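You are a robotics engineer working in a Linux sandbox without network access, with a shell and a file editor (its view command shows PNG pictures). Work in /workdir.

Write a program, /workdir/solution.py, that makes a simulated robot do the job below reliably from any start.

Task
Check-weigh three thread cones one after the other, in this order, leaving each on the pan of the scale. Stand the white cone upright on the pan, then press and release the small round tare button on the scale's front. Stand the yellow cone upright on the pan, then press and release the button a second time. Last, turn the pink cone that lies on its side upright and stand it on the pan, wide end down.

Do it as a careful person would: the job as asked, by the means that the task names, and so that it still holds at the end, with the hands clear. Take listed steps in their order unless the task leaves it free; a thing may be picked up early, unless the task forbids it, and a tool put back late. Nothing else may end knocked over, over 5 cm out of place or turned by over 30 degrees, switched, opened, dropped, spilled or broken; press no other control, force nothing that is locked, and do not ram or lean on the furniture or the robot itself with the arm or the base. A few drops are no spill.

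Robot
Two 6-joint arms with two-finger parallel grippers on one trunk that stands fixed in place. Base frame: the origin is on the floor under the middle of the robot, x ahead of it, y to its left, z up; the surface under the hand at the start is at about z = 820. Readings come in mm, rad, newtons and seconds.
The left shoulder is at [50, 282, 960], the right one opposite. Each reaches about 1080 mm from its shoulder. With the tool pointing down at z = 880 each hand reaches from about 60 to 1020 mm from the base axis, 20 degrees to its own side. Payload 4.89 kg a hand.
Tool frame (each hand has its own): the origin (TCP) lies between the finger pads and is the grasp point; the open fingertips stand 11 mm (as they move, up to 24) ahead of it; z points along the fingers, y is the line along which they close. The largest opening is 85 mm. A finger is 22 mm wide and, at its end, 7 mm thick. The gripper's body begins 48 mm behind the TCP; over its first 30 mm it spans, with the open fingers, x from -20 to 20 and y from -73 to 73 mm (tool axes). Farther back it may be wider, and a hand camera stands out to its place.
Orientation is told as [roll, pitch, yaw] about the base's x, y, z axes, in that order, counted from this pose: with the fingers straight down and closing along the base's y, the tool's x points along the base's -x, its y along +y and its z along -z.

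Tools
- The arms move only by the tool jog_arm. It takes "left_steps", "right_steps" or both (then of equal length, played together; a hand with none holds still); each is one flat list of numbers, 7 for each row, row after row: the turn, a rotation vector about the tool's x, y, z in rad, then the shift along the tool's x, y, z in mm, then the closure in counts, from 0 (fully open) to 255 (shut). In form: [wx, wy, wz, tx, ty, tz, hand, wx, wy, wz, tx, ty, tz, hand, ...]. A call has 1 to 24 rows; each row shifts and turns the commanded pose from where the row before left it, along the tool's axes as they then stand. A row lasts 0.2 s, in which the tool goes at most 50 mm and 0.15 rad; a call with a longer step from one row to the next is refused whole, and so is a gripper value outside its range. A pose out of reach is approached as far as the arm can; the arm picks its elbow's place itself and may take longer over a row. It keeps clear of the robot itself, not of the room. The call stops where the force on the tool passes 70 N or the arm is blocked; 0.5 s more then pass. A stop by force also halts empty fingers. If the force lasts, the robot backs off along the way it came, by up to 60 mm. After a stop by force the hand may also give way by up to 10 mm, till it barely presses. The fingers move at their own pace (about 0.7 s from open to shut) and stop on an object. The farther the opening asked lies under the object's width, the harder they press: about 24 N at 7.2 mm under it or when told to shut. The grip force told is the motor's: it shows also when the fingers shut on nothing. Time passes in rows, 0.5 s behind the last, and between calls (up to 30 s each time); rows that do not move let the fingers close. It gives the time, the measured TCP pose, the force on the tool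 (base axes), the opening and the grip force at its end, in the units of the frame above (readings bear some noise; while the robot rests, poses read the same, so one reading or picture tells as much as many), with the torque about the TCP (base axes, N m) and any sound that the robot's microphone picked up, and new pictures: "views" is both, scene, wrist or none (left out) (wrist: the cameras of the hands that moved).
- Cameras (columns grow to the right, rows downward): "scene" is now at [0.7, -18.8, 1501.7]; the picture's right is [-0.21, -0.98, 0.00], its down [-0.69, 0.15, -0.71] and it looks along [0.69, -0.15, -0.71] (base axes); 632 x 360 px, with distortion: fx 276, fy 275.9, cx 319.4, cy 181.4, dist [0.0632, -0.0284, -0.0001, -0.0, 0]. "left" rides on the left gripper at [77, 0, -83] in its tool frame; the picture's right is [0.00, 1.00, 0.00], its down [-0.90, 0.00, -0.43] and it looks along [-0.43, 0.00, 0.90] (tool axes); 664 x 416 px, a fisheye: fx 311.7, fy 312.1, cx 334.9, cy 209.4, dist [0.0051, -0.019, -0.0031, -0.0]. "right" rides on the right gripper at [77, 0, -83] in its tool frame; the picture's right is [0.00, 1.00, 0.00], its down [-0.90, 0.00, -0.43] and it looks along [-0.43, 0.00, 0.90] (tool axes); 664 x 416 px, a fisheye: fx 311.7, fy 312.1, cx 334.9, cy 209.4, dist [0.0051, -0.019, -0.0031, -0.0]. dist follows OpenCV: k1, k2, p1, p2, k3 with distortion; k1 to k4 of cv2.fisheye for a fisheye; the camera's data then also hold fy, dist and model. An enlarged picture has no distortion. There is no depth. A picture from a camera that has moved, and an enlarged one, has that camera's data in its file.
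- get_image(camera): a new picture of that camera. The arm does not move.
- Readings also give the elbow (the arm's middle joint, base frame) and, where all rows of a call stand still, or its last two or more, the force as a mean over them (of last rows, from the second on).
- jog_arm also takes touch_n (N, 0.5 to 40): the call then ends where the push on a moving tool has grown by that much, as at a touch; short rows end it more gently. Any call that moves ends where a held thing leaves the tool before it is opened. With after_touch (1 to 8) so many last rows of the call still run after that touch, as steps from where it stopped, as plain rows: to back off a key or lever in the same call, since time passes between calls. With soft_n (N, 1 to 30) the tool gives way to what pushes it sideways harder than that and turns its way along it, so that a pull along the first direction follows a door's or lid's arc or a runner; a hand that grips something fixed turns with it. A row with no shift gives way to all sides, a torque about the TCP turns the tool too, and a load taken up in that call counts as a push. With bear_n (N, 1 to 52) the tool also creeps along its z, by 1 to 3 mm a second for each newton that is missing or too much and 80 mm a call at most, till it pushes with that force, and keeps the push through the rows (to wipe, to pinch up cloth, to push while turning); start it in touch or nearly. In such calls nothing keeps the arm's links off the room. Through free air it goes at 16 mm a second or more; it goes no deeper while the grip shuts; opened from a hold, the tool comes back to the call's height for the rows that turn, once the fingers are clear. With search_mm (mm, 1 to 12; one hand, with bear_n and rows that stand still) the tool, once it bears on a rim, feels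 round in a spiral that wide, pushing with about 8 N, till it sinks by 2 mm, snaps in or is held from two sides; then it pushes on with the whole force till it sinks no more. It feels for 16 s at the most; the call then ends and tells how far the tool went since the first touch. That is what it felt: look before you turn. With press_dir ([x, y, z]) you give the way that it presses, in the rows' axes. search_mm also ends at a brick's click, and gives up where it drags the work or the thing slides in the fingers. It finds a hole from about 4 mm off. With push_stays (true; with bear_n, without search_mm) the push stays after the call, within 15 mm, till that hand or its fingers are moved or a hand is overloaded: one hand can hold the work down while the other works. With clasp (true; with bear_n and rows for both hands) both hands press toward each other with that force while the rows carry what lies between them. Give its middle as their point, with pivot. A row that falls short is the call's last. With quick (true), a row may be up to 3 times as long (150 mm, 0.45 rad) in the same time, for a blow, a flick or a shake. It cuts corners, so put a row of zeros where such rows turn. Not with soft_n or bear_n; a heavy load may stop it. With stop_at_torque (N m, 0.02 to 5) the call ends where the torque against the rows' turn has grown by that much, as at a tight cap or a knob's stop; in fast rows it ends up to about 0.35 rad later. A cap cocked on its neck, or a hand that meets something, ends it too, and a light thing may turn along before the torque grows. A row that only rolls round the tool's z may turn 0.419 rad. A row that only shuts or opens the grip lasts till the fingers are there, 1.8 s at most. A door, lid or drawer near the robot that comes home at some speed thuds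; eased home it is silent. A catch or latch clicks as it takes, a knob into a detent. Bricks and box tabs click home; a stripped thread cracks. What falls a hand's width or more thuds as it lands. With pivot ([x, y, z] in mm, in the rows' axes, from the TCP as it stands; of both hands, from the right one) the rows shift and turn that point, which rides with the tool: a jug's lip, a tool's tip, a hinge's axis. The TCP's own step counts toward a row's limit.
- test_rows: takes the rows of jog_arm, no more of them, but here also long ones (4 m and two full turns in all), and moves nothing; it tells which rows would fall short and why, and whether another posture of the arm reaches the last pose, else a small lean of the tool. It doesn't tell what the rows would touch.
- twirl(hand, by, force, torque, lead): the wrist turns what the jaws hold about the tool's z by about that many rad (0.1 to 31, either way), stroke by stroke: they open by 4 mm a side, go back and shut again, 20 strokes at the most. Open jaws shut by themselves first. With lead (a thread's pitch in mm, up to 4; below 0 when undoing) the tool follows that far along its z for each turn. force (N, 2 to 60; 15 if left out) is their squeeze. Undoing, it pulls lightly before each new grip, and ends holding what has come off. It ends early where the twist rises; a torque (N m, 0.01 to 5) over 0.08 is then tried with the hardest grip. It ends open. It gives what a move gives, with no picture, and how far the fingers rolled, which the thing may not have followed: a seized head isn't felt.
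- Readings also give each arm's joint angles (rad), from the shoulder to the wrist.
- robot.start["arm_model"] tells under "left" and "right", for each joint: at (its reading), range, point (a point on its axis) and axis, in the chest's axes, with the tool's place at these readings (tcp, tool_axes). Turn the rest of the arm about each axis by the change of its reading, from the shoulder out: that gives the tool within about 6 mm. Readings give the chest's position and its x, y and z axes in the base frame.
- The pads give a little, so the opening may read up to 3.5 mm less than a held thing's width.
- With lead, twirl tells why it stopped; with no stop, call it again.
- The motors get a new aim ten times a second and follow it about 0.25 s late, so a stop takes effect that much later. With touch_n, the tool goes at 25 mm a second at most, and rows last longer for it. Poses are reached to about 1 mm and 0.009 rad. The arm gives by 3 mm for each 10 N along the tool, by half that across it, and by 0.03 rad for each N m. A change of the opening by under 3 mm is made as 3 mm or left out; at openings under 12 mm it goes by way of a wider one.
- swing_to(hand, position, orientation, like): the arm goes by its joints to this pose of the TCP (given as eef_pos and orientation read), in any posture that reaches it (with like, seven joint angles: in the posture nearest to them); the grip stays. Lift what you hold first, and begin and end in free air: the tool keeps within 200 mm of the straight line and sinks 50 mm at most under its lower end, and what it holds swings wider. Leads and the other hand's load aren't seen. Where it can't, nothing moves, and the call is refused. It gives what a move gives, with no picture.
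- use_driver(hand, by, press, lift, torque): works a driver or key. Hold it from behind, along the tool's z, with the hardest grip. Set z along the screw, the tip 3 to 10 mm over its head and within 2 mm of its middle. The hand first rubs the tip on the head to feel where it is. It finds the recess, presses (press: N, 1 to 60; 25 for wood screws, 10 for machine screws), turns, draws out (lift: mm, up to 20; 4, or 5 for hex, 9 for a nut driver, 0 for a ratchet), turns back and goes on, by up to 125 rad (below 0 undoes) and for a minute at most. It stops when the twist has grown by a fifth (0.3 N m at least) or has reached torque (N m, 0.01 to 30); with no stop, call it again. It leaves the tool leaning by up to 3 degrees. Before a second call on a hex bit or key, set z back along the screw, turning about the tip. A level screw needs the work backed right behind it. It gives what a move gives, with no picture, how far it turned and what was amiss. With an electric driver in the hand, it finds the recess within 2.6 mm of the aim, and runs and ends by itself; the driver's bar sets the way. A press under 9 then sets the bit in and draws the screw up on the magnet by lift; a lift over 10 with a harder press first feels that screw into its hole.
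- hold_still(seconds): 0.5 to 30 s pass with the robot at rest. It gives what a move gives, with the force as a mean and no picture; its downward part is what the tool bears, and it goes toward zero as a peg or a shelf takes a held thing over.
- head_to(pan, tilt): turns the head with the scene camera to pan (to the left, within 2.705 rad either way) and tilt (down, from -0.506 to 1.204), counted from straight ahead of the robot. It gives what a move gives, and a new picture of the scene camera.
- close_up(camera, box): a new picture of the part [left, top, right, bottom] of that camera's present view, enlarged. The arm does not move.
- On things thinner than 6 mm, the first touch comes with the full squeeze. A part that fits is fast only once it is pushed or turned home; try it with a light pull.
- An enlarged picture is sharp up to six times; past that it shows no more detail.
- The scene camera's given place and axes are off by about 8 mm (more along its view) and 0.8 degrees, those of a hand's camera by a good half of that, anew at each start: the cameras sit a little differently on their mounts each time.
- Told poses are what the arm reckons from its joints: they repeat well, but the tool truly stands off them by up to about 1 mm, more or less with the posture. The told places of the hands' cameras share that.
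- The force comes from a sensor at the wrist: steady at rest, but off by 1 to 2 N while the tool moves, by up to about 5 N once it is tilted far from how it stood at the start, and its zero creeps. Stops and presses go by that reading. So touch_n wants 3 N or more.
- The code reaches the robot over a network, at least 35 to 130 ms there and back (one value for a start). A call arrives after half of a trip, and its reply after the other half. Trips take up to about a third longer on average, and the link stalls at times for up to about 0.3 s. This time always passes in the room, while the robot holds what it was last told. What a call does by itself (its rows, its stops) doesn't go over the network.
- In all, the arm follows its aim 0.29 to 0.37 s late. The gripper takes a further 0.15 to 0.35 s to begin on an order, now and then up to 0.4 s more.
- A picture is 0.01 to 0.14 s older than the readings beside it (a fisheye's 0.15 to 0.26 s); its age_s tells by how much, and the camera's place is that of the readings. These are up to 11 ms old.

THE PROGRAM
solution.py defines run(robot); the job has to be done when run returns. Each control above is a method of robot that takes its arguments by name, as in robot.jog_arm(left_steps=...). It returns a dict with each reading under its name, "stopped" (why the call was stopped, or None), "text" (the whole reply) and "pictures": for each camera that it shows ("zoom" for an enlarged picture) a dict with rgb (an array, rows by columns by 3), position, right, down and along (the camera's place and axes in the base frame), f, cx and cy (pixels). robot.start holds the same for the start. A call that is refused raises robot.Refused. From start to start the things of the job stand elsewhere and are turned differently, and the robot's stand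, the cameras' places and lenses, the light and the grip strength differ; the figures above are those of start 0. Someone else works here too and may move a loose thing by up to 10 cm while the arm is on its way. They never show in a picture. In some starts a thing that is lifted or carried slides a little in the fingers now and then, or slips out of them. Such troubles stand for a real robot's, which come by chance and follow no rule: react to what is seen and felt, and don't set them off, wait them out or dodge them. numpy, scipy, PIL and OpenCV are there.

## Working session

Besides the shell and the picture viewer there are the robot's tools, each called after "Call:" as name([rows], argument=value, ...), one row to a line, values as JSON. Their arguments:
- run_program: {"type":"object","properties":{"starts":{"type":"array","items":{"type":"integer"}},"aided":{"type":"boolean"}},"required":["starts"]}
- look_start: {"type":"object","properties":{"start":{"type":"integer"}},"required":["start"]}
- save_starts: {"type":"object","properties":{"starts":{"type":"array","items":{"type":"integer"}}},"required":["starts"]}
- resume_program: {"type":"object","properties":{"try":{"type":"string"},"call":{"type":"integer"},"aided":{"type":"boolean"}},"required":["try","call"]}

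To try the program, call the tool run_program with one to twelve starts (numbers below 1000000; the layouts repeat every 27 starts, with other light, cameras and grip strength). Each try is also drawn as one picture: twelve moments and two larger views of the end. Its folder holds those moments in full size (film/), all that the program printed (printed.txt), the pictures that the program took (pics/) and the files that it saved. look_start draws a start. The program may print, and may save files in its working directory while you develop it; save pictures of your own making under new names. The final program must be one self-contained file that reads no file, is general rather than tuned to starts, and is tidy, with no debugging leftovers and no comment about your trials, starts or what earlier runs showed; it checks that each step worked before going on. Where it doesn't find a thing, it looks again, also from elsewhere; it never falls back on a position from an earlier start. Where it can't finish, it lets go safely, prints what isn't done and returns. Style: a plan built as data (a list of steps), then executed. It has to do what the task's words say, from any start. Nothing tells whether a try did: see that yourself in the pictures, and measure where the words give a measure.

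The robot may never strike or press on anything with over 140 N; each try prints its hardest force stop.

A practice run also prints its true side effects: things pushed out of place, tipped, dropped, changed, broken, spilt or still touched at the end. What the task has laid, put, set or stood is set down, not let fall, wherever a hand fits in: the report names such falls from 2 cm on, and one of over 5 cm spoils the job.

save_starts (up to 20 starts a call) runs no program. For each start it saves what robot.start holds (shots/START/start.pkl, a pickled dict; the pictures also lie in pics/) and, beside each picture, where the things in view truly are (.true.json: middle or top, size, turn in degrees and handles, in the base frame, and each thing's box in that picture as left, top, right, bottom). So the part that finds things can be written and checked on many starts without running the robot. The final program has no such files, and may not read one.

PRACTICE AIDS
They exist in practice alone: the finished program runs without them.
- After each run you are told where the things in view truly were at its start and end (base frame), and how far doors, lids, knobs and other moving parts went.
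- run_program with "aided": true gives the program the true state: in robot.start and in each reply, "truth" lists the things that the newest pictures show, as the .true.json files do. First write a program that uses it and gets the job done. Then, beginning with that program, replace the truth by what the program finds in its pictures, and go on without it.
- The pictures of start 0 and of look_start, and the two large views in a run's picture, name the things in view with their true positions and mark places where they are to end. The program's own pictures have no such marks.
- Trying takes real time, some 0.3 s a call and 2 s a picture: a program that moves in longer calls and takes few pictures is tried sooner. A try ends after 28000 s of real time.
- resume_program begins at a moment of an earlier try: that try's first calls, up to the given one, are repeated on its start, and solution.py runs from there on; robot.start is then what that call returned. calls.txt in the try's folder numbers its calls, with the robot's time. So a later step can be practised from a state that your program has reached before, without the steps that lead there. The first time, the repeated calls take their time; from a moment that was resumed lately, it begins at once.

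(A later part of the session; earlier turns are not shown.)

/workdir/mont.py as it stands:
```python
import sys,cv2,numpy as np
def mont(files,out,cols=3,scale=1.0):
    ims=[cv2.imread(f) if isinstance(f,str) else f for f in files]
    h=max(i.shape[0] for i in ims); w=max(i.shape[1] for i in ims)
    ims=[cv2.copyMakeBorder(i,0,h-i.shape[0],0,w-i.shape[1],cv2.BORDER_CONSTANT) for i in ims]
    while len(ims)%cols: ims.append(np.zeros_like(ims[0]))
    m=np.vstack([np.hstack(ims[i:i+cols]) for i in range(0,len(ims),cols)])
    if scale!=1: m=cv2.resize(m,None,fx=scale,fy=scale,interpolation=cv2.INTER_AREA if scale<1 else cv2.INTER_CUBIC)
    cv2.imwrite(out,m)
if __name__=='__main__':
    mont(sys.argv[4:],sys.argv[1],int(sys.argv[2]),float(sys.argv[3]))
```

View /workdir/tmp/a.png

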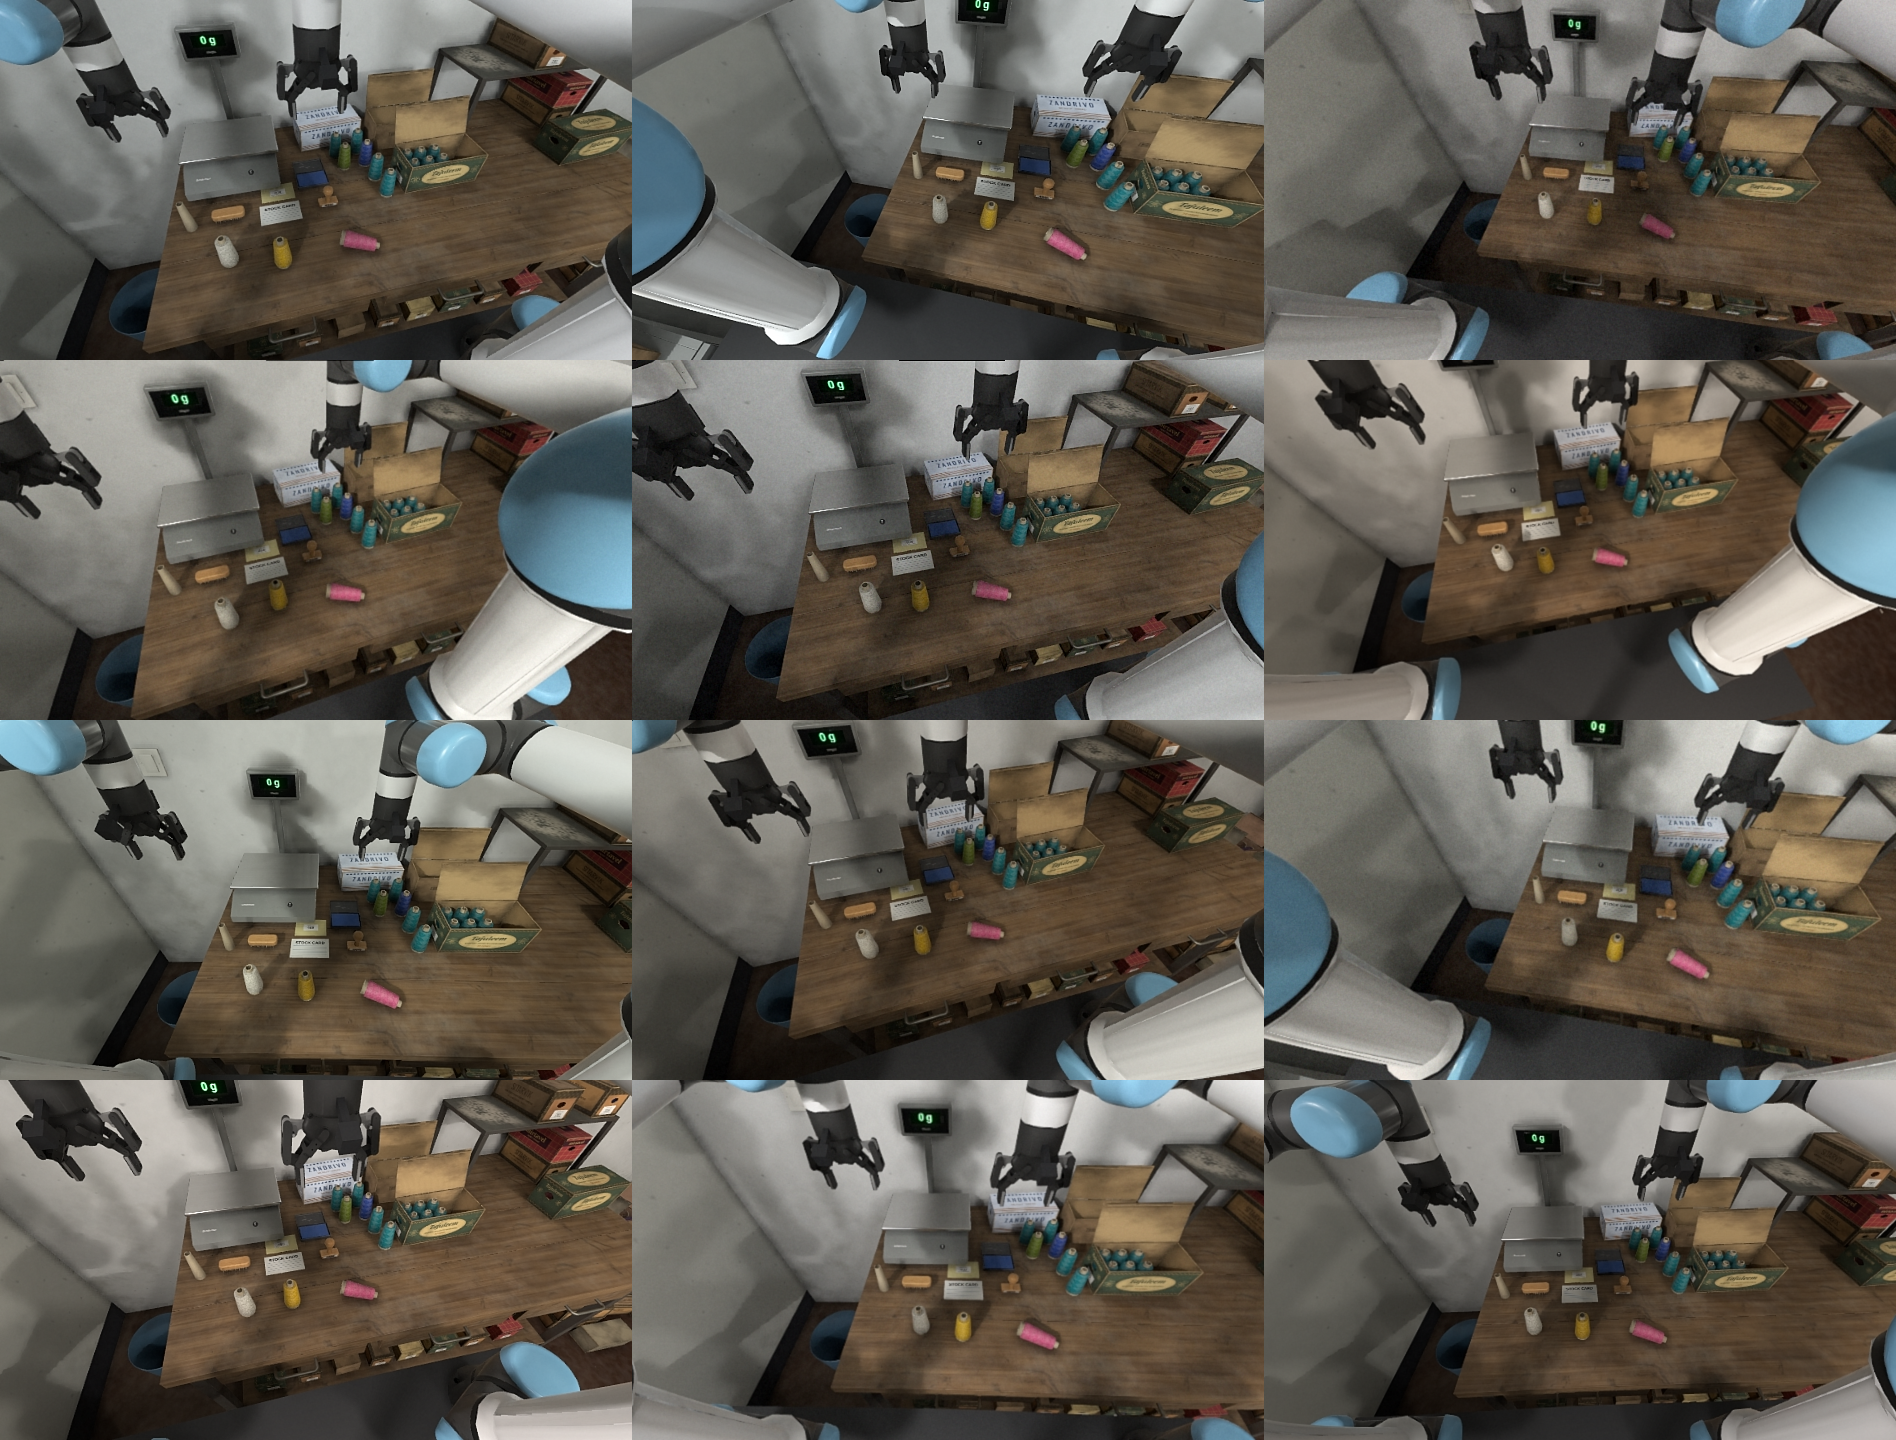

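View /workdir/tmp/b.png

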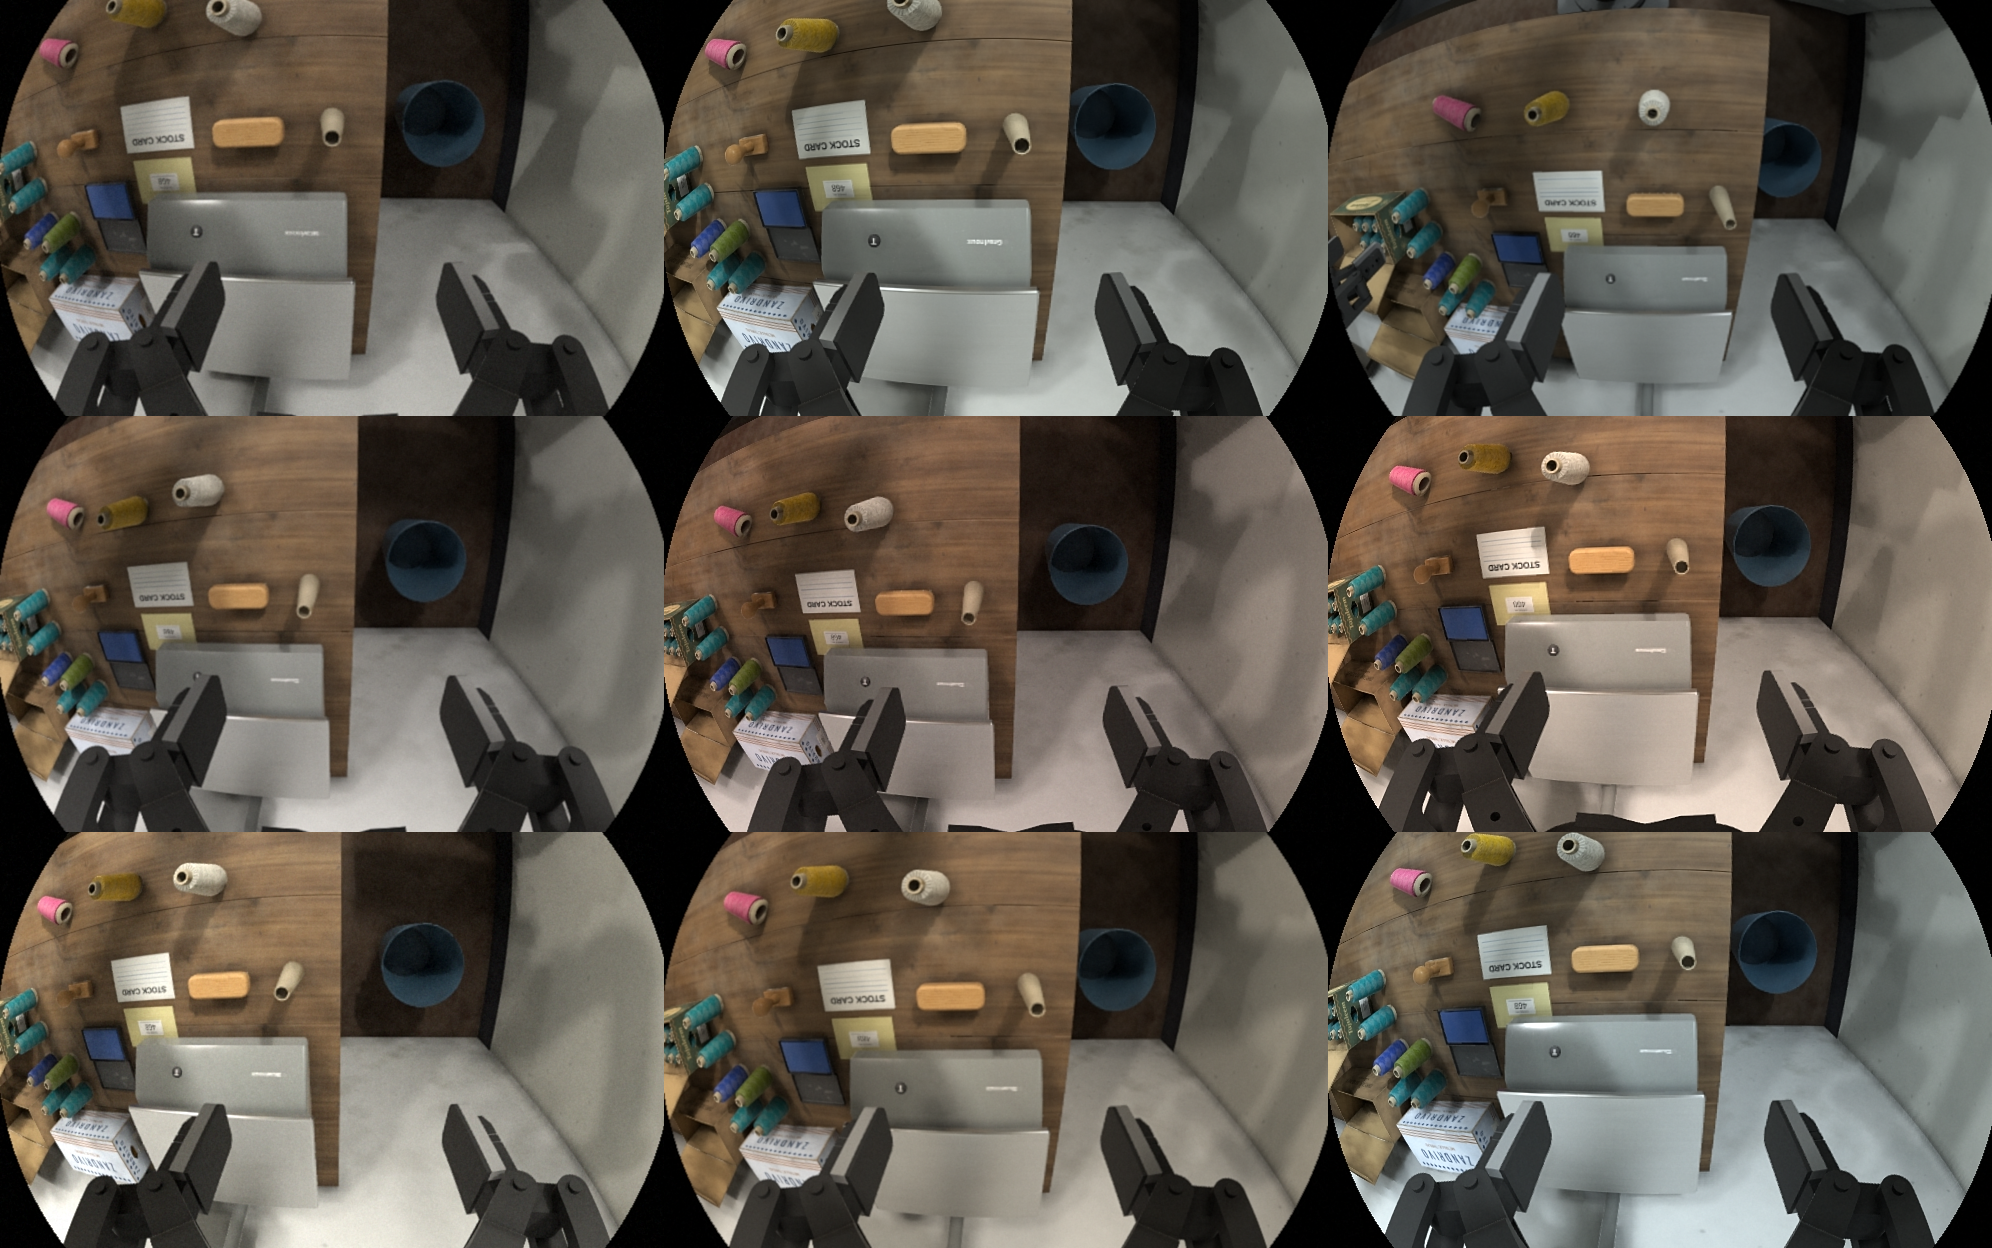

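```bash
cd /workdir; cat > base_part.py <<'E'
import numpy as np, cv2, pickle
from scipy.spatial.transform import Rotation as Rot
DOWN = np.diag([-1.0, 1.0, -1.0])
def rot(v): return Rot.from_rotvec(v).as_matrix()
def unit(v):
    v=np.asarray(v,float); return v/np.linalg.norm(v)
def frame(z,x):
    z=unit(z); x=unit(np.asarray(x,float)-z*np.dot(x,z)); return np.column_stack([x,np.cross(z,x),z])
class Bot:
    def __init__(s,robot):
        s.r=robot; s.last=robot.start; s.grip={'left':0,'right':0}; s.log=[]
    def pose(s,h):
        return np.array(s.last[h+'_eef_pos'],float), Rot.from_euler('xyz',s.last[h+'_orientation']).as_matrix()@DOWN
    def call(s,name,tag='',**k):
        r=getattr(s.r,name)(**k)
        if 'left_eef_pos' in r: s.last=r
        s.log.append((name,tag,k,r)); return r
    def rows(s,h,way,step=40,turn=0.12):
        p,R=s.pose(h); out=[]
        for q,Q in way:
            q=np.asarray(q,float); w=Rot.from_matrix(R.T@Q).as_rotvec()
            n=max(1,int(np.ceil(max(np.linalg.norm(q-p)/step,np.linalg.norm(w)/turn))))
            d=(q-p)/n
            for i in range(n):
                out.append([*(w/n),*(R.T@d),s.grip[h]]); R=R@rot(w/n)
            p=q
        return out
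    def move(s,h,*way,step=40,turn=0.12,**k):
        rows=s.rows(h,way,step,turn)
        for i in range(0,len(rows),24):
            r=s.call('jog_arm',**{h+'_steps':[float(v) for row in rows[i:i+24] for v in row]},**k)
            if r['stopped']: break
        p,R=s.pose(h)
        print(h,'t',r['time_s'],'at',p,'err',np.round(p-way[-1][0],1),np.round(Rot.from_matrix(R.T@way[-1][1]).as_rotvec(),3),'F',r[h+'_contact_force'],'w',r[h+'_gripper_width'],r[h+'_finger_force'],'q',r[h+'_joint angles'],r['stopped'])
        return r
    def jaw(s,h,c):
        s.grip[h]=c
        r=s.call('jog_arm',**{h+'_steps':[0,0,0,0,0,0,c]})
        print(h,'jaw',c,r[h+'_gripper_width'],r[h+'_finger_force'],r[h+'_contact_force']); return r
    def save(s): pickle.dump(s.log,open('log.pkl','wb'))
E
cat base_part.py > solution.py; cat >> solution.py <<'E'
def run(robot):
    b=Bot(robot)
    T=robot.start['truth']; print(type(T), T if not isinstance(T,list) else T[:3])
    try:
        r=b.call('close_up',camera='scene',box=[190,170,400,290]); print(r.keys(), r['text']); print({k:v for k,v in r['pictures']['zoom'].items() if k!='rgb'}, r['pictures']['zoom']['rgb'].shape)
        r=b.call('close_up',camera='scene',box=[160,15,265,75])
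        r=b.call('close_up',camera='scene',box=[160,105,300,215])
        W=np.array([419,137,928.])
        r=b.move('left',(W+[0,0,70],DOWN),views='wrist'); print(r['text'])
        r=b.call('close_up',camera='left',box=[235,100,435,260]); print(r['text'])
        r=b.call('get_image',camera='left'); print(r.keys(),r['text'])
        B=np.array([696,60,886.]); a=unit([0.51,0,-0.86])
        RB=frame(a,[-1,0,0])
        b.move('left',(W+[0,0,120],DOWN),(B-a*130,RB),views='both')
        b.call('close_up',camera='left',box=[235,50,435,210])
        b.jaw('left',255)
        b.move('left',(B-a*50,RB),views='both')
        b.call('close_up',camera='left',box=[255,140,415,300])
        b.move('left',(B-a*150+[0,200,60],RB))
        P=np.array([387,-219,840.])
        b.move('right',(P+[0,0,150],DOWN),views='wrist')
        b.call('close_up',camera='right',box=[215,80,455,240])
        for c in (50,100,150,200,230,255,0): b.jaw('right',c)
        r=b.call('test_rows',right_steps=[0,0,0,-700,0,0,0]); print(r)
    finally: b.save()
E
```

```text
(no output)
```

Call:
run_program(starts=[0], aided=true)

```text
start 0: the program ran to its end; ended at 22 s after 22 calls; force stops 0; side effects: none; picture: runs/003_start0/film.png
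truly, at the start (base frame, mm): thread cone middle [419.0, 137.0, 874.0], turned 43.0 degrees; shop scale pan top [860.0, 120.0, 925.0], turned -90.0 degrees; shop scale tare button middle [696.0, 60.0, 884.0], slid to -0.0 (shut 0.0, open 2.0); thread cone middle [383.0, -3.0, 874.0], turned 41.0 degrees; thread cone middle [387.0, -219.0, 840.0], turned 180.0 degrees; spent cardboard core middle [560.0, 250.0, 874.0], turned 180.0 degrees; nail brush middle [570.0, 140.0, 837.0], turned -90.0 degrees; rubber stamp middle [560.0, -170.0, 859.0], turned -90.0 degrees; shop scale middle [840.0, 120.0, 1030.0], turned -90.0 degrees; index card middle [555.0, -15.0, 821.0], turned -90.0 degrees; fresh shade label middle [645.0, -15.0, 822.0], turned -90.0 degrees; label backing card middle [645.0, -15.0, 821.0], turned 180.0 degrees; thread cone middle [560.0, -370.0, 874.0], turned 180.0 degrees
truly, at the end (base frame, mm): thread cone middle [419.0, 137.0, 874.0], turned 43.0 degrees; shop scale pan top [860.0, 120.0, 925.0], turned -90.0 degrees; shop scale tare button middle [696.0, 60.0, 884.0], slid to -0.0 (shut 0.0, open 2.0); thread cone middle [383.0, -3.0, 874.0], turned 41.0 degrees; thread cone middle [387.0, -219.0, 840.0], turned 180.0 degrees; spent cardboard core middle [560.0, 250.0, 874.0], turned 180.0 degrees; rubber stamp middle [560.0, -170.0, 859.0], turned -90.0 degrees; thread cone middle [560.0, -370.0, 874.0], turned 180.0 degrees; nail brush middle [570.0, 140.0, 837.0], turned -90.0 degrees; index card middle [555.0, -15.0, 821.0], turned -90.0 degrees; thread cone middle [640.0, -360.0, 874.0], turned -130.0 degrees; shop scale middle [840.0, 120.0, 1030.0], turned -90.0 degrees; ink pad middle [710.0, -140.0, 828.0], turned -90.0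 degrees; thread cone middle [720.0, -270.0, 874.0], turned 70.0 degrees; supplies drawer middle [446.0, 0.0, 702.0], slid to 0.0 (shut 0.0, open 320.0); fresh shade label middle [645.0, -15.0, 822.0], turned -90.0 degrees
truly, parts that move: shop scale tare button slides from 0 (shut) to 2 (open) mm: -0 at the start, -0 to -0 on the way, -0 at the end; supplies drawer slides from 0 (shut) to 320 (open) mm: 0 at the start, 0 to 0 on the way, 0 at the end
l short': 'row 1 (row 1: joint 3 at its end (1 is at the shoulder); short by 169.0 mm and 0.0 rad; no clear posture reaches the last pose from here)', 'truth': [{'name': 'thread cone', 'centre': [419.0, 137.0, 874.0], 'size': [48.0, 48.0, 108.0], 'yaw': 43.0, 'tilt': 0, 'foot_top_z': [820.0, 928.0]}, {'name': 'shop scale pan', 'top': [860.0, 120.0, 925.0], 'size': [296.0, 220.0], 'yaw': -90.0}, {'name': 'shop scale tare button', 'centre': [696.0, 60.0, 884.0], 'handles': [[696.0, 60.0, 886.0]], 'moves': 'slides', 'axis': [0.51, 0.0, -0.86], 'now': -0.0, 'shut_open': [0.0, 2.0]}, {'name': 'thread cone', 'centre': [383.0, -3.0, 874.0], 'size': [48.0, 48.0, 108.0], 'yaw': 41.0, 'tilt': 0, 'foot_top_z': [820.0, 928.0]}, {'name': 'thread cone', 'centre': [387.0, -219.0, 840.0], 'size': [48.0, 48.0, 108.0], 'yaw': 180.0, 'tilt': 94, 'foot_top_z': [809.0, 872.0]}, {'name': 'spent cardboard core', 'centre': [560.0, 250.0, 874.0], 'size': [33.0, 33.0, 108.0], 'yaw': 180.0, 'tilt': 0, 'foot_top_z': [820.0, 928.0]}, {'name': 'rubber stamp', 'centre': [560.0, -170.0, 859.0], 'size': [62.0, 32.0, 78.0], 'yaw': -90.0, 'tilt': 0, 'foot_top_z': [820.0, 898.0], 'handles': [[560.0, -170.0, 881.0]]}, {'name': 'thread cone', 'centre': [560.0, -370.0, 874.0], 'size': [48.0, 48.0, 108.0], 'yaw': 180.0, 'tilt': 0, 'foot_top_z': [820.0, 928.0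]}, {'name': 'nail brush', 'centre': [570.0, 140.0, 837.0], 'size': [95.0, 36.0, 34.0], 'yaw': -90.0, 'tilt': 0, 'foot_top_z': [820.0, 854.0]}, {'name': 'index card', 'centre': [555.0, -15.0, 821.0], 'size': [127.0, 76.0, 2.0], 'yaw': -90.0, 'tilt': 0, 'foot_top_z': [820.0, 822.0]}, {'name': 'thread cone', 'centre': [640.0, -360.0, 874.0], 'size': [48.0, 48.0, 108.0], 'yaw': -130.0, 'tilt': 0, 'foot_top_z': [820.0, 928.0]}, {'name': 'shop scale', 'centre': [840.0, 120.0, 1030.0], 'size': [320.0, 360.0, 420.0], 'yaw': -90.0, 'tilt': 0, 'foot_top_z': [820.0, 1240.0]}, {'name': 'thread cone', 'centre': [584.0, -460.0, 877.0], 'size': [48.0, 48.0, 108.0], 'yaw': -142.0, 'tilt': 0, 'foot_top_z': [823.0, 931.0]}, {'name': 'ink pad', 'centre': [710.0, -140.0, 828.0], 'size': [110.0, 144.0, 16.0], 'yaw': -90.0, 'tilt': 0, 'foot_top_z': [820.0, 836.0]}, {'name': 'thread cone', 'centre': [720.0, -270.0, 874.0], 'size': [48.0, 48.0, 108.0], 'yaw': 70.0, 'tilt': 0, 'foot_top_z': [820.0, 928.0]}, {'name': 'thread cone', 'centre': [635.0, -459.0, 877.0], 'size': [48.0, 48.0, 108.0], 'yaw': -179.0, 'tilt': 0, 'foot_top_z': [823.0, 931.0]}], 'pictures': {}}
```

```bash
cd /workdir; ls runs/003_start0 runs/003_start0/pics; cut -c1-330 runs/003_start0/printed.txt | grep -v "^chest\|_elbow\|_moment" | head -90; cat runs/003_start0/calls.txt | cut -c1-150 | head -8
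```

```text
runs/003_start0:
calls.txt
film
film.png
log.pkl
pics
printed.txt
solution.py

runs/003_start0/pics:
000_left.json
000_left.png
000_right.json
000_right.png
000_scene.json
000_scene.png
001_zoom.json
001_zoom.png
002_zoom.json
002_zoom.png
003_zoom.json
003_zoom.png
004_left.json
004_left.png
005_zoom.json
005_zoom.png
006_left.json
006_left.png
007_left.json
007_left.png
007_scene.json
007_scene.png
008_zoom.json
008_zoom.png
010_left.json
010_left.png
010_scene.json
010_scene.png
011_zoom.json
011_zoom.png
013_right.json
013_right.png
014_zoom.json
014_zoom.png
<class 'list'> [{'name': 'thread cone', 'centre': [419.0, 137.0, 874.0], 'size': [48.0, 48.0, 108.0], 'yaw': 43.0, 'tilt': 0, 'foot_top_z': [820.0, 928.0]}, {'name': 'shop scale pan', 'top': [860.0, 120.0, 925.0], 'size': [296.0, 220.0], 'yaw': -90.0}, {'name': 'shop scale tare button', 'centre': [696.0, 60.0, 884.0], 'handles':
dict_keys(['stopped', 'text', '3.00 times; it has an f, cx and cy of its own', 'truth', 'pictures']) 3.00 times; it has an f, cx and cy of its own
{'position': array([ 7.0000e-01, -1.8800e+01,  1.5017e+03]), 'right': array([-0.2114, -0.9774,  0.    ]), 'down': array([-0.6904,  0.1494, -0.7078]), 'along': array([ 0.6918, -0.1496, -0.7064]), 'f': 828.8, 'cx': 387.6, 'cy': 34.2, 'age_s': 0.033} (357, 632, 3)
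left t 2.5 at [419.1 137.2 998.1] err [0.1 0.2 0.1] [ 0.002  0.    -0.002] F [0.4, -0.1, -0.2] w 85.2 0.1 q [0.37, -0.065, 0.0, 2.011, 1.946, 1.573, 0.368] None
time_s: 2.5
left_eef_pos: [419.1, 137.2, 998.1]
left_orientation: [0.002, 0.0, -0.002]
left_contact_force: [0.4, -0.1, -0.2]
left_gripper_width: 85.2
left_finger_force: 0.1
left_joint angles: [0.37, -0.065, 0.0, 2.011, 1.946, 1.573, 0.368]
right_eef_pos: [459.2, -118.4, 1225.3]
right_orientation: [0.0, 0.0, -0.002]
right_contact_force: [-0.1, 0.0, 0.2]
right_gripper_width: 85.2
right_finger_force: 0.0
right_joint angles: [0.375, -0.002, 0.0, 1.361, 1.358, 1.571, 0.377]
left joints allow a turn about the tool's z of: [3.316, -2.618]
head pan, tilt: [-0.213, 0.784]
3.07 times; it has an f, cx and cy of its own
dict_keys(['stopped', 'text', 'taken', 'truth', 'pictures']) taken
left t 5.0 at [630.4  60.6 998.1] err [0.7 0.6 0.3] [-0.002 -0.005  0.009] F [1.3, 0.5, -1.4] w 85.2 0.1 q [0.44, 0.323, 0.0, 1.792, 2.604, 1.787, 0.394] None
left jaw 255 0.0 19.3 [1.5, 0.7, -1.2]
left t 8.1 at [670.4  59.9 929.6] err [-0.1 -0.1  0.6] [-0.003  0.003 -0.002] F [1.1, 0.7, -0.9] w 0.0 19.6 q [0.414, 0.483, 0.0, 1.768, 2.752, 1.775, 0.358] None
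left t 10.3 at [ 620.   260.6 1074.9] err [ 0.5  0.6 -0.1] [-0.006  0.002 -0.002] F [1.5, -0.1, -1.3] w 0.0 19.8 q [0.054, -0.007, 0.0, 1.979, 2.51, 1.593, 0.047] None
right t 12.4 at [ 386.9 -218.8  990.1] err [-0.1  0.2  0.1] [ 0.002  0.    -0.002] F [-0.2, -0.2, 0.6] w 85.2 0.1 q [0.194, -0.253, 0.0, 2.189, 1.934, 1.569, 0.195] None
right jaw 50 68.0 0.1 [-0.1, -0.2, 0.6]
right jaw 100 52.0 0.0 [0.2, 0.0, 0.3]
right jaw 150 35.2 0.0 [-0.1, -0.2, 0.1]
right jaw 200 18.0 0.0 [0.2, 0.1, 0.5]
right jaw 230 8.4 0.1 [0.4, -0.1, 0.3]
right jaw 255 0.0 17.3 [0.1, 0.0, 0.5]
right jaw 0 85.2 0.1 [0.2, -0.2, 0.3]
{'stopped': None, 'text': 'right hand would fall short: row 1 (row 1: joint 3 at its end (1 is at the shoulder); short by 169.0 mm and 0.0 rad; no clear posture reaches the last pose from here)', 'right hand would fall short': 'row 1 (row 1: joint 3 at its end (1 is at the shoulder); short by 169.0 mm and 0.0 rad; no clear postu
1 0.1 s close_up
2 0.2 s close_up
3 0.3 s close_up
4 2.5 s jog_arm
5 2.6 s close_up
6 2.7 s get_image
7 5.0 s jog_arm
8 5.1 s close_up
```

```bash
cd /workdir; P=runs/003_start0/pics; python3 mont.py tmp/a.png 3 1 $P/001_zoom.png $P/002_zoom.png $P/003_zoom.png $P/004_left.png $P/005_zoom.png $P/007_left.png $P/008_zoom.png $P/010_left.png $P/011_zoom.png $P/010_scene.png $P/013_right.png $P/014_zoom.png; cat $P/005_zoom.json; echo; cat $P/004_left.json
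```

```text
{"position": [342.7, 137.9, 1080.7], "right": [-0.0014, 1.0, 0.0004], "down": [0.9031, 0.001, 0.4293], "along": [0.4293, 0.0008, -0.9032], "f": 956.4, "cx": 331.4, "cy": 432.3, "age_s": 0.188}
{"position": [342.5, 137.7, 1080.8], "right": [-0.0013, 1.0, 0.0008], "down": [0.9029, 0.0008, 0.4298], "along": [0.4298, 0.0013, -0.9029], "f": 311.7, "cx": 334.9, "cy": 209.4, "fy": 312.1, "dist": [0.0051, -0.019, -0.0031, -0.0], "model": "fisheye", "age_s": 0.198}
```

View /workdir/tmp/a.png

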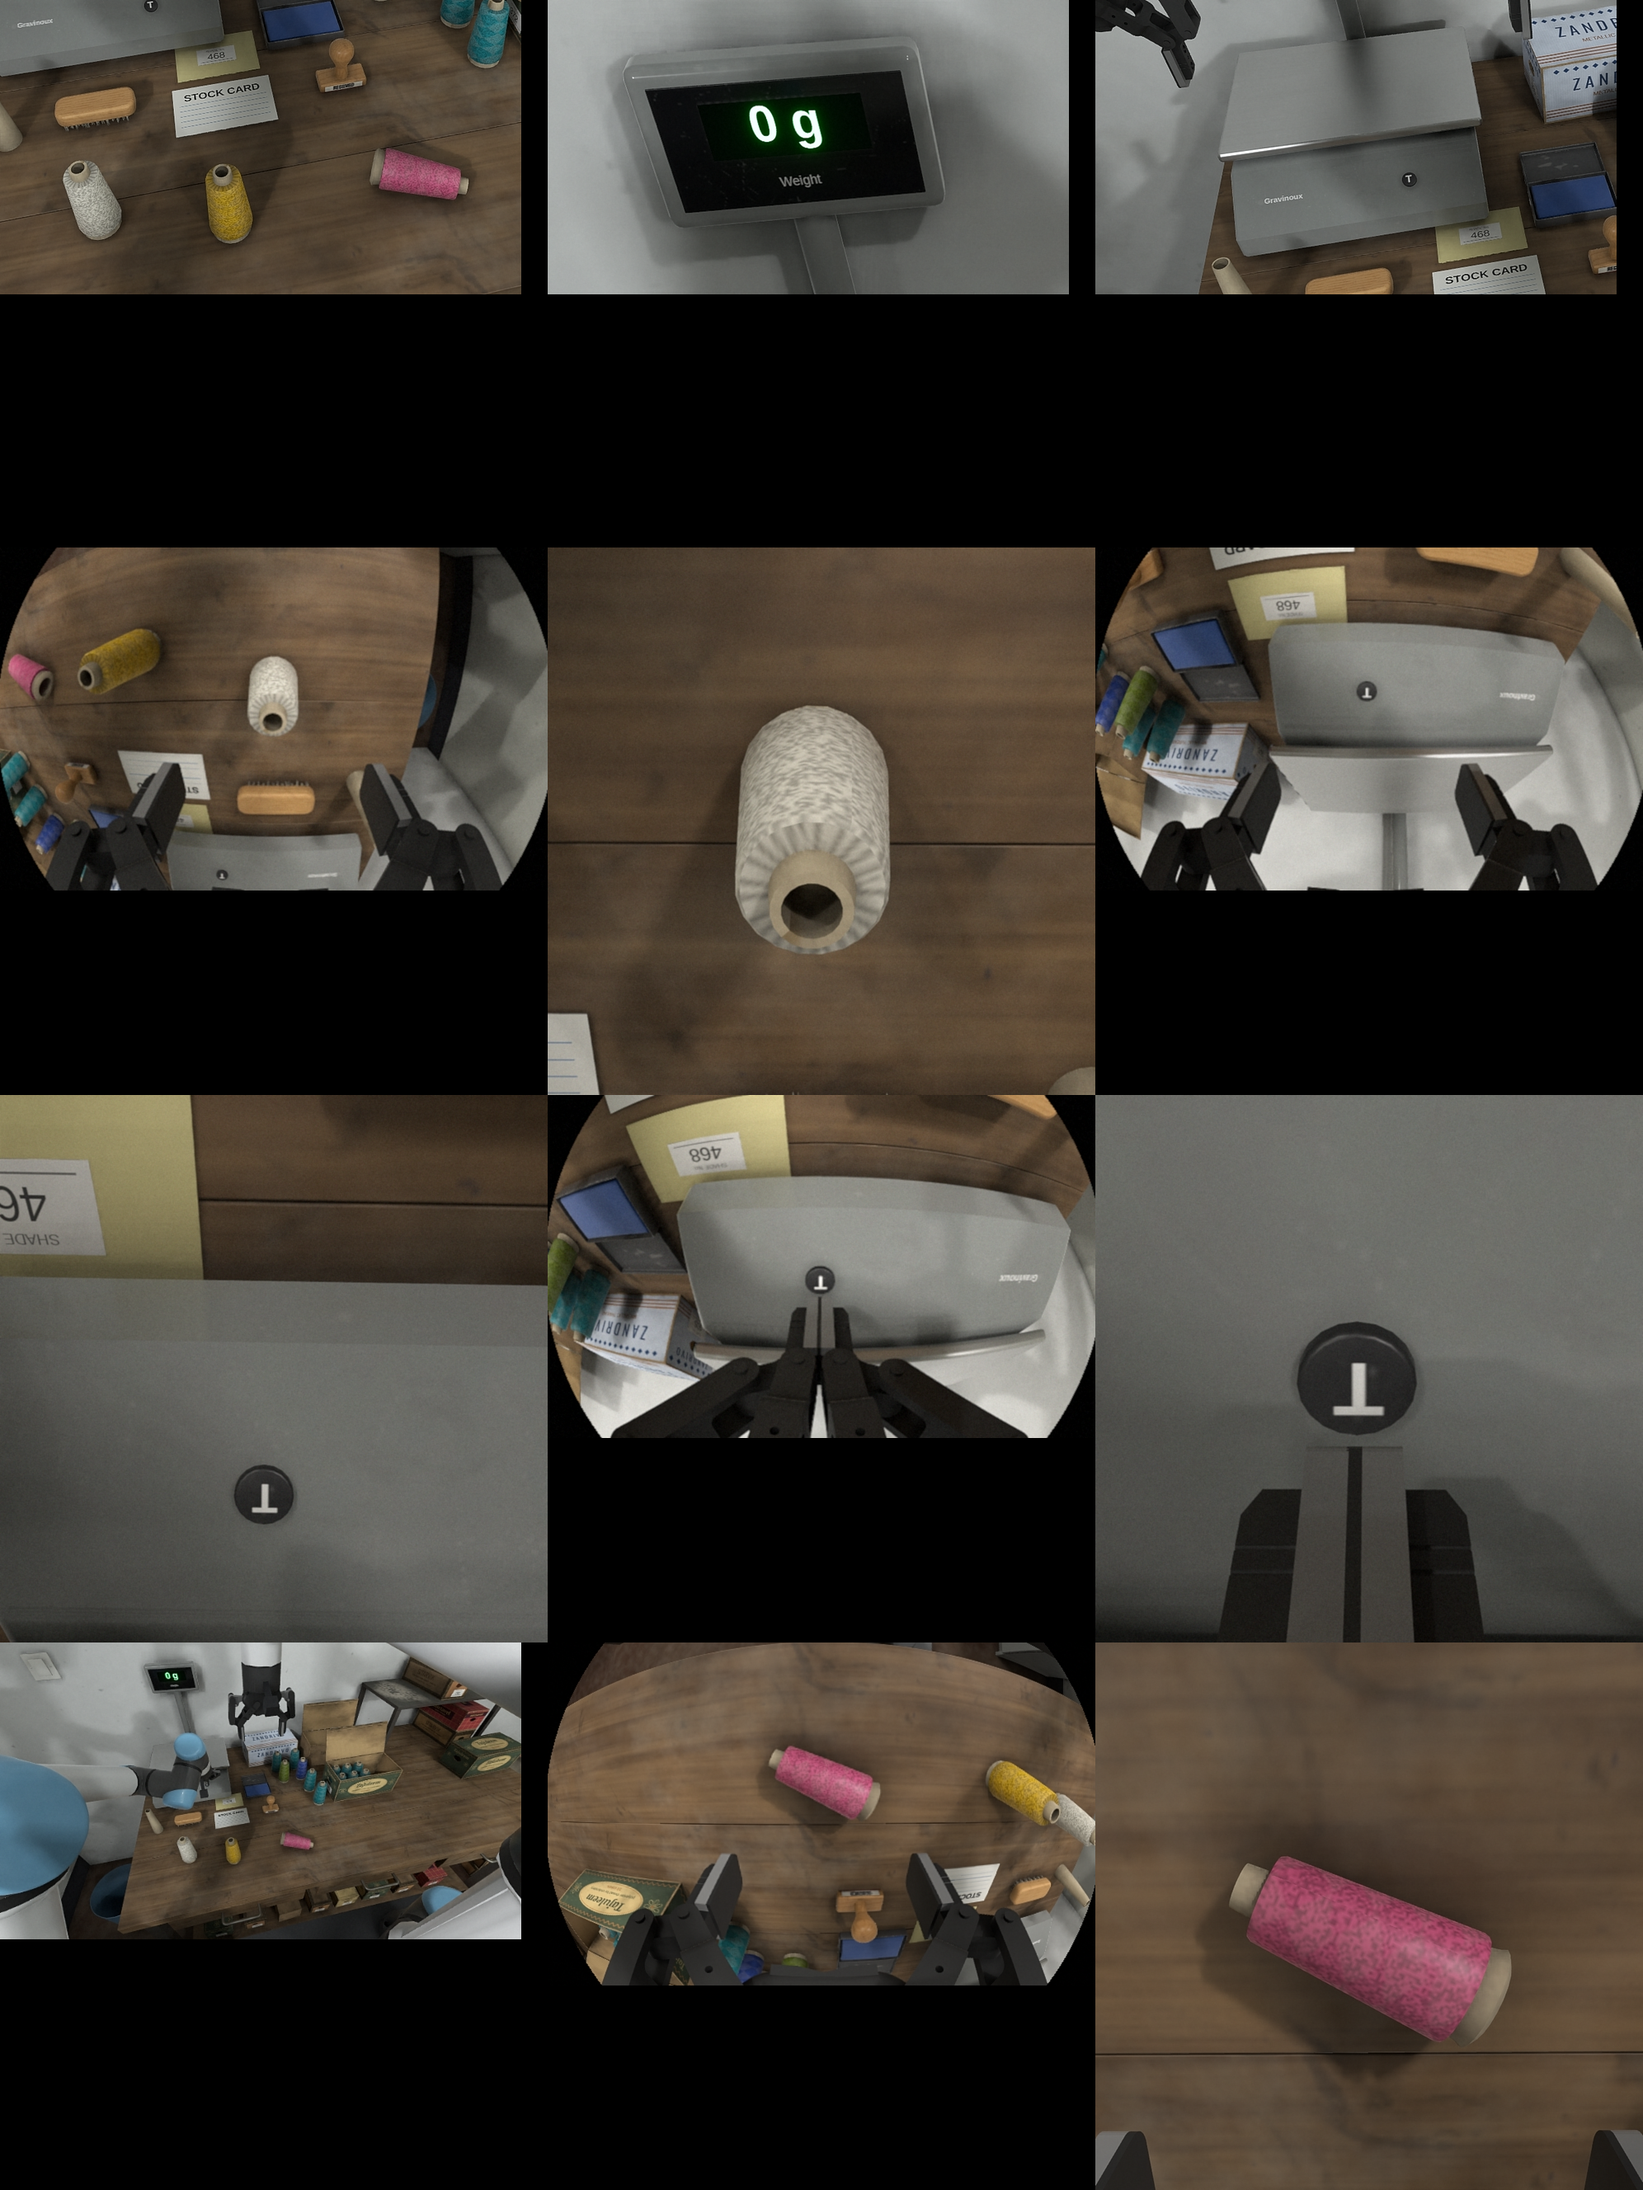

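```bash
cd /workdir; cat base_part.py > solution.py; cat >> solution.py <<'E'
def things(r,name): return [t for t in r['truth'] if t['name']==name]
def near(r,p):
    c=things(r,'thread cone'); return min(c,key=lambda t:np.linalg.norm(np.array(t['centre'])-p))
def tool(yaw,tilt):
    return rot([0,0,yaw])@rot([0,-tilt,0])@DOWN
UP=np.array([0,0,1.])
def run(robot):
    b=Bot(robot)
    try:
        pr,Rr=b.pose('right'); pl,Rl=b.pose('left')
        b.move('right',([380,-400,1150],DOWN))
        b.move('left',([420,380,1150],DOWN))
        r=b.call('head_to',pan=0.0,tilt=0.85)
        pan=np.array(things(r,'shop scale pan')[0]['top']); B=np.array(things(r,'shop scale tare button')[0]['handles'][0])
        def show(tag):
            b.call('head_to',pan=0.12,tilt=0.55,tag=tag)
        def stand(off,slot):
            c=np.array(near(b.last,pan+off)['centre'])
            r=b.move('left',(c+[0,0,130],DOWN),views='both')
            c=np.array(near(r,c)['centre'])
            g=c+[0,0,22]
            b.move('left',(g,DOWN),step=25,views='wrist')
            b.jaw('left',255)
            b.call('get_image',camera='left')
            s=pan+slot+[0,0,76]
            r=b.move('left',([g[0],g[1],1045],DOWN),step=30,views='wrist'); print(near(r,g))
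            r=b.move('left',(s+[0,0,40],DOWN),step=30,views='both'); print(near(r,s))
            b.move('left',(s+[0,0,12],DOWN),step=15)
            r=b.move('left',(s-[0,0,10],DOWN),step=1.5,touch_n=4); print(near(r,s))
            b.jaw('left',60)
            r=b.move('left',(s+[0,0,85],DOWN),step=30,views='wrist'); print(near(r,s))
        def press(probe):
            a=unit([0.51,0,-0.86]); RB=frame(a,[-1,0,0])
            p,R=b.pose('left')
            b.move('left',([B[0]-60,p[1],p[2]],R))
            b.grip['left']=255
            b.move('left',(B-a*70,RB),views='both')
            b.move('left',(B-a*30,RB))
            if probe:
                for d in np.arange(28,8,-1.):
                    r=b.move('left',(B-a*d,RB)); F=np.array(r['left_contact_force'])
                    print('PROBE',d,np.dot(B-b.pose('left')[0],a),F@a,things(r,'shop scale tare button')[0]['now'],[l for l in r['text'].split('\n') if 'sound' in l or 'click' in l])
                    if F@a<-25: break
            else:
                r=b.move('left',(B-a*10,RB),step=1,touch_n=15); print(r['text'])
            r=b.move('left',(B-a*70,RB),views='both'); 
            b.grip['left']=0
            b.move('left',([B[0]-120,B[1]+60,1050],DOWN))
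        show('a')
        stand([-440,0,-51],[-45,85,0]); press(True)
        stand([-460,-140,-51],[-45,0,0]); press(False)
        b.move('left',([480,380,1100],DOWN))
        r=b.call('head_to',pan=0.0,tilt=0.8)
        c=np.array(near(r,pan+[-473,-339,-85])['centre'])
        hd=np.radians(65); w=np.array([np.cos(hd),np.sin(hd),0.07]); w=unit(w)
        r=b.move('right',(c+[0,0,150],tool(hd-np.pi,0)),views='wrist')
        c=np.array(near(r,c)['centre'])
        dn=np.cross(w,np.cross(w,UP)); dn=unit(dn)
        phi=np.radians(45)
        z=np.sin(phi)*w+np.cos(phi)*dn; Rg=frame(z,w)
        g=c-dn*6
        b.move('right',(g-z*70+UP*20,Rg),views='both')
        b.move('right',(g-z*50,Rg),(g,Rg),step=15,views='both')
        b.jaw('right',255)
        r=b.move('right',(g+UP*120,Rg),step=30,views='both'); print(near(r,g))
        Rp=tool(np.radians(25),np.pi/2-phi)
        s=pan+[-45,-85,54]-Rp@Rg.T@(c-g)
        r=b.move('right',([520,-130,1060],Rp),step=30,views='both'); print(near(r,b.pose('right')[0]))
        r=b.move('right',(s+UP*40,Rp),step=30,views='both'); print(near(r,s))
        b.move('right',(s+UP*12,Rp),step=15)
        r=b.move('right',(s-UP*10,Rp),step=1.5,touch_n=4,views='both'); print(near(r,s))
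        b.jaw('right',40)
        r=b.move('right',(s-Rp[:,2]*90,Rp),step=30,views='both'); print(near(r,s))
        b.move('right',([500,-300,1100],DOWN),views='scene')
    finally: b.save()
E
cp solution.py explore1.py
```

```text
(no output)
```

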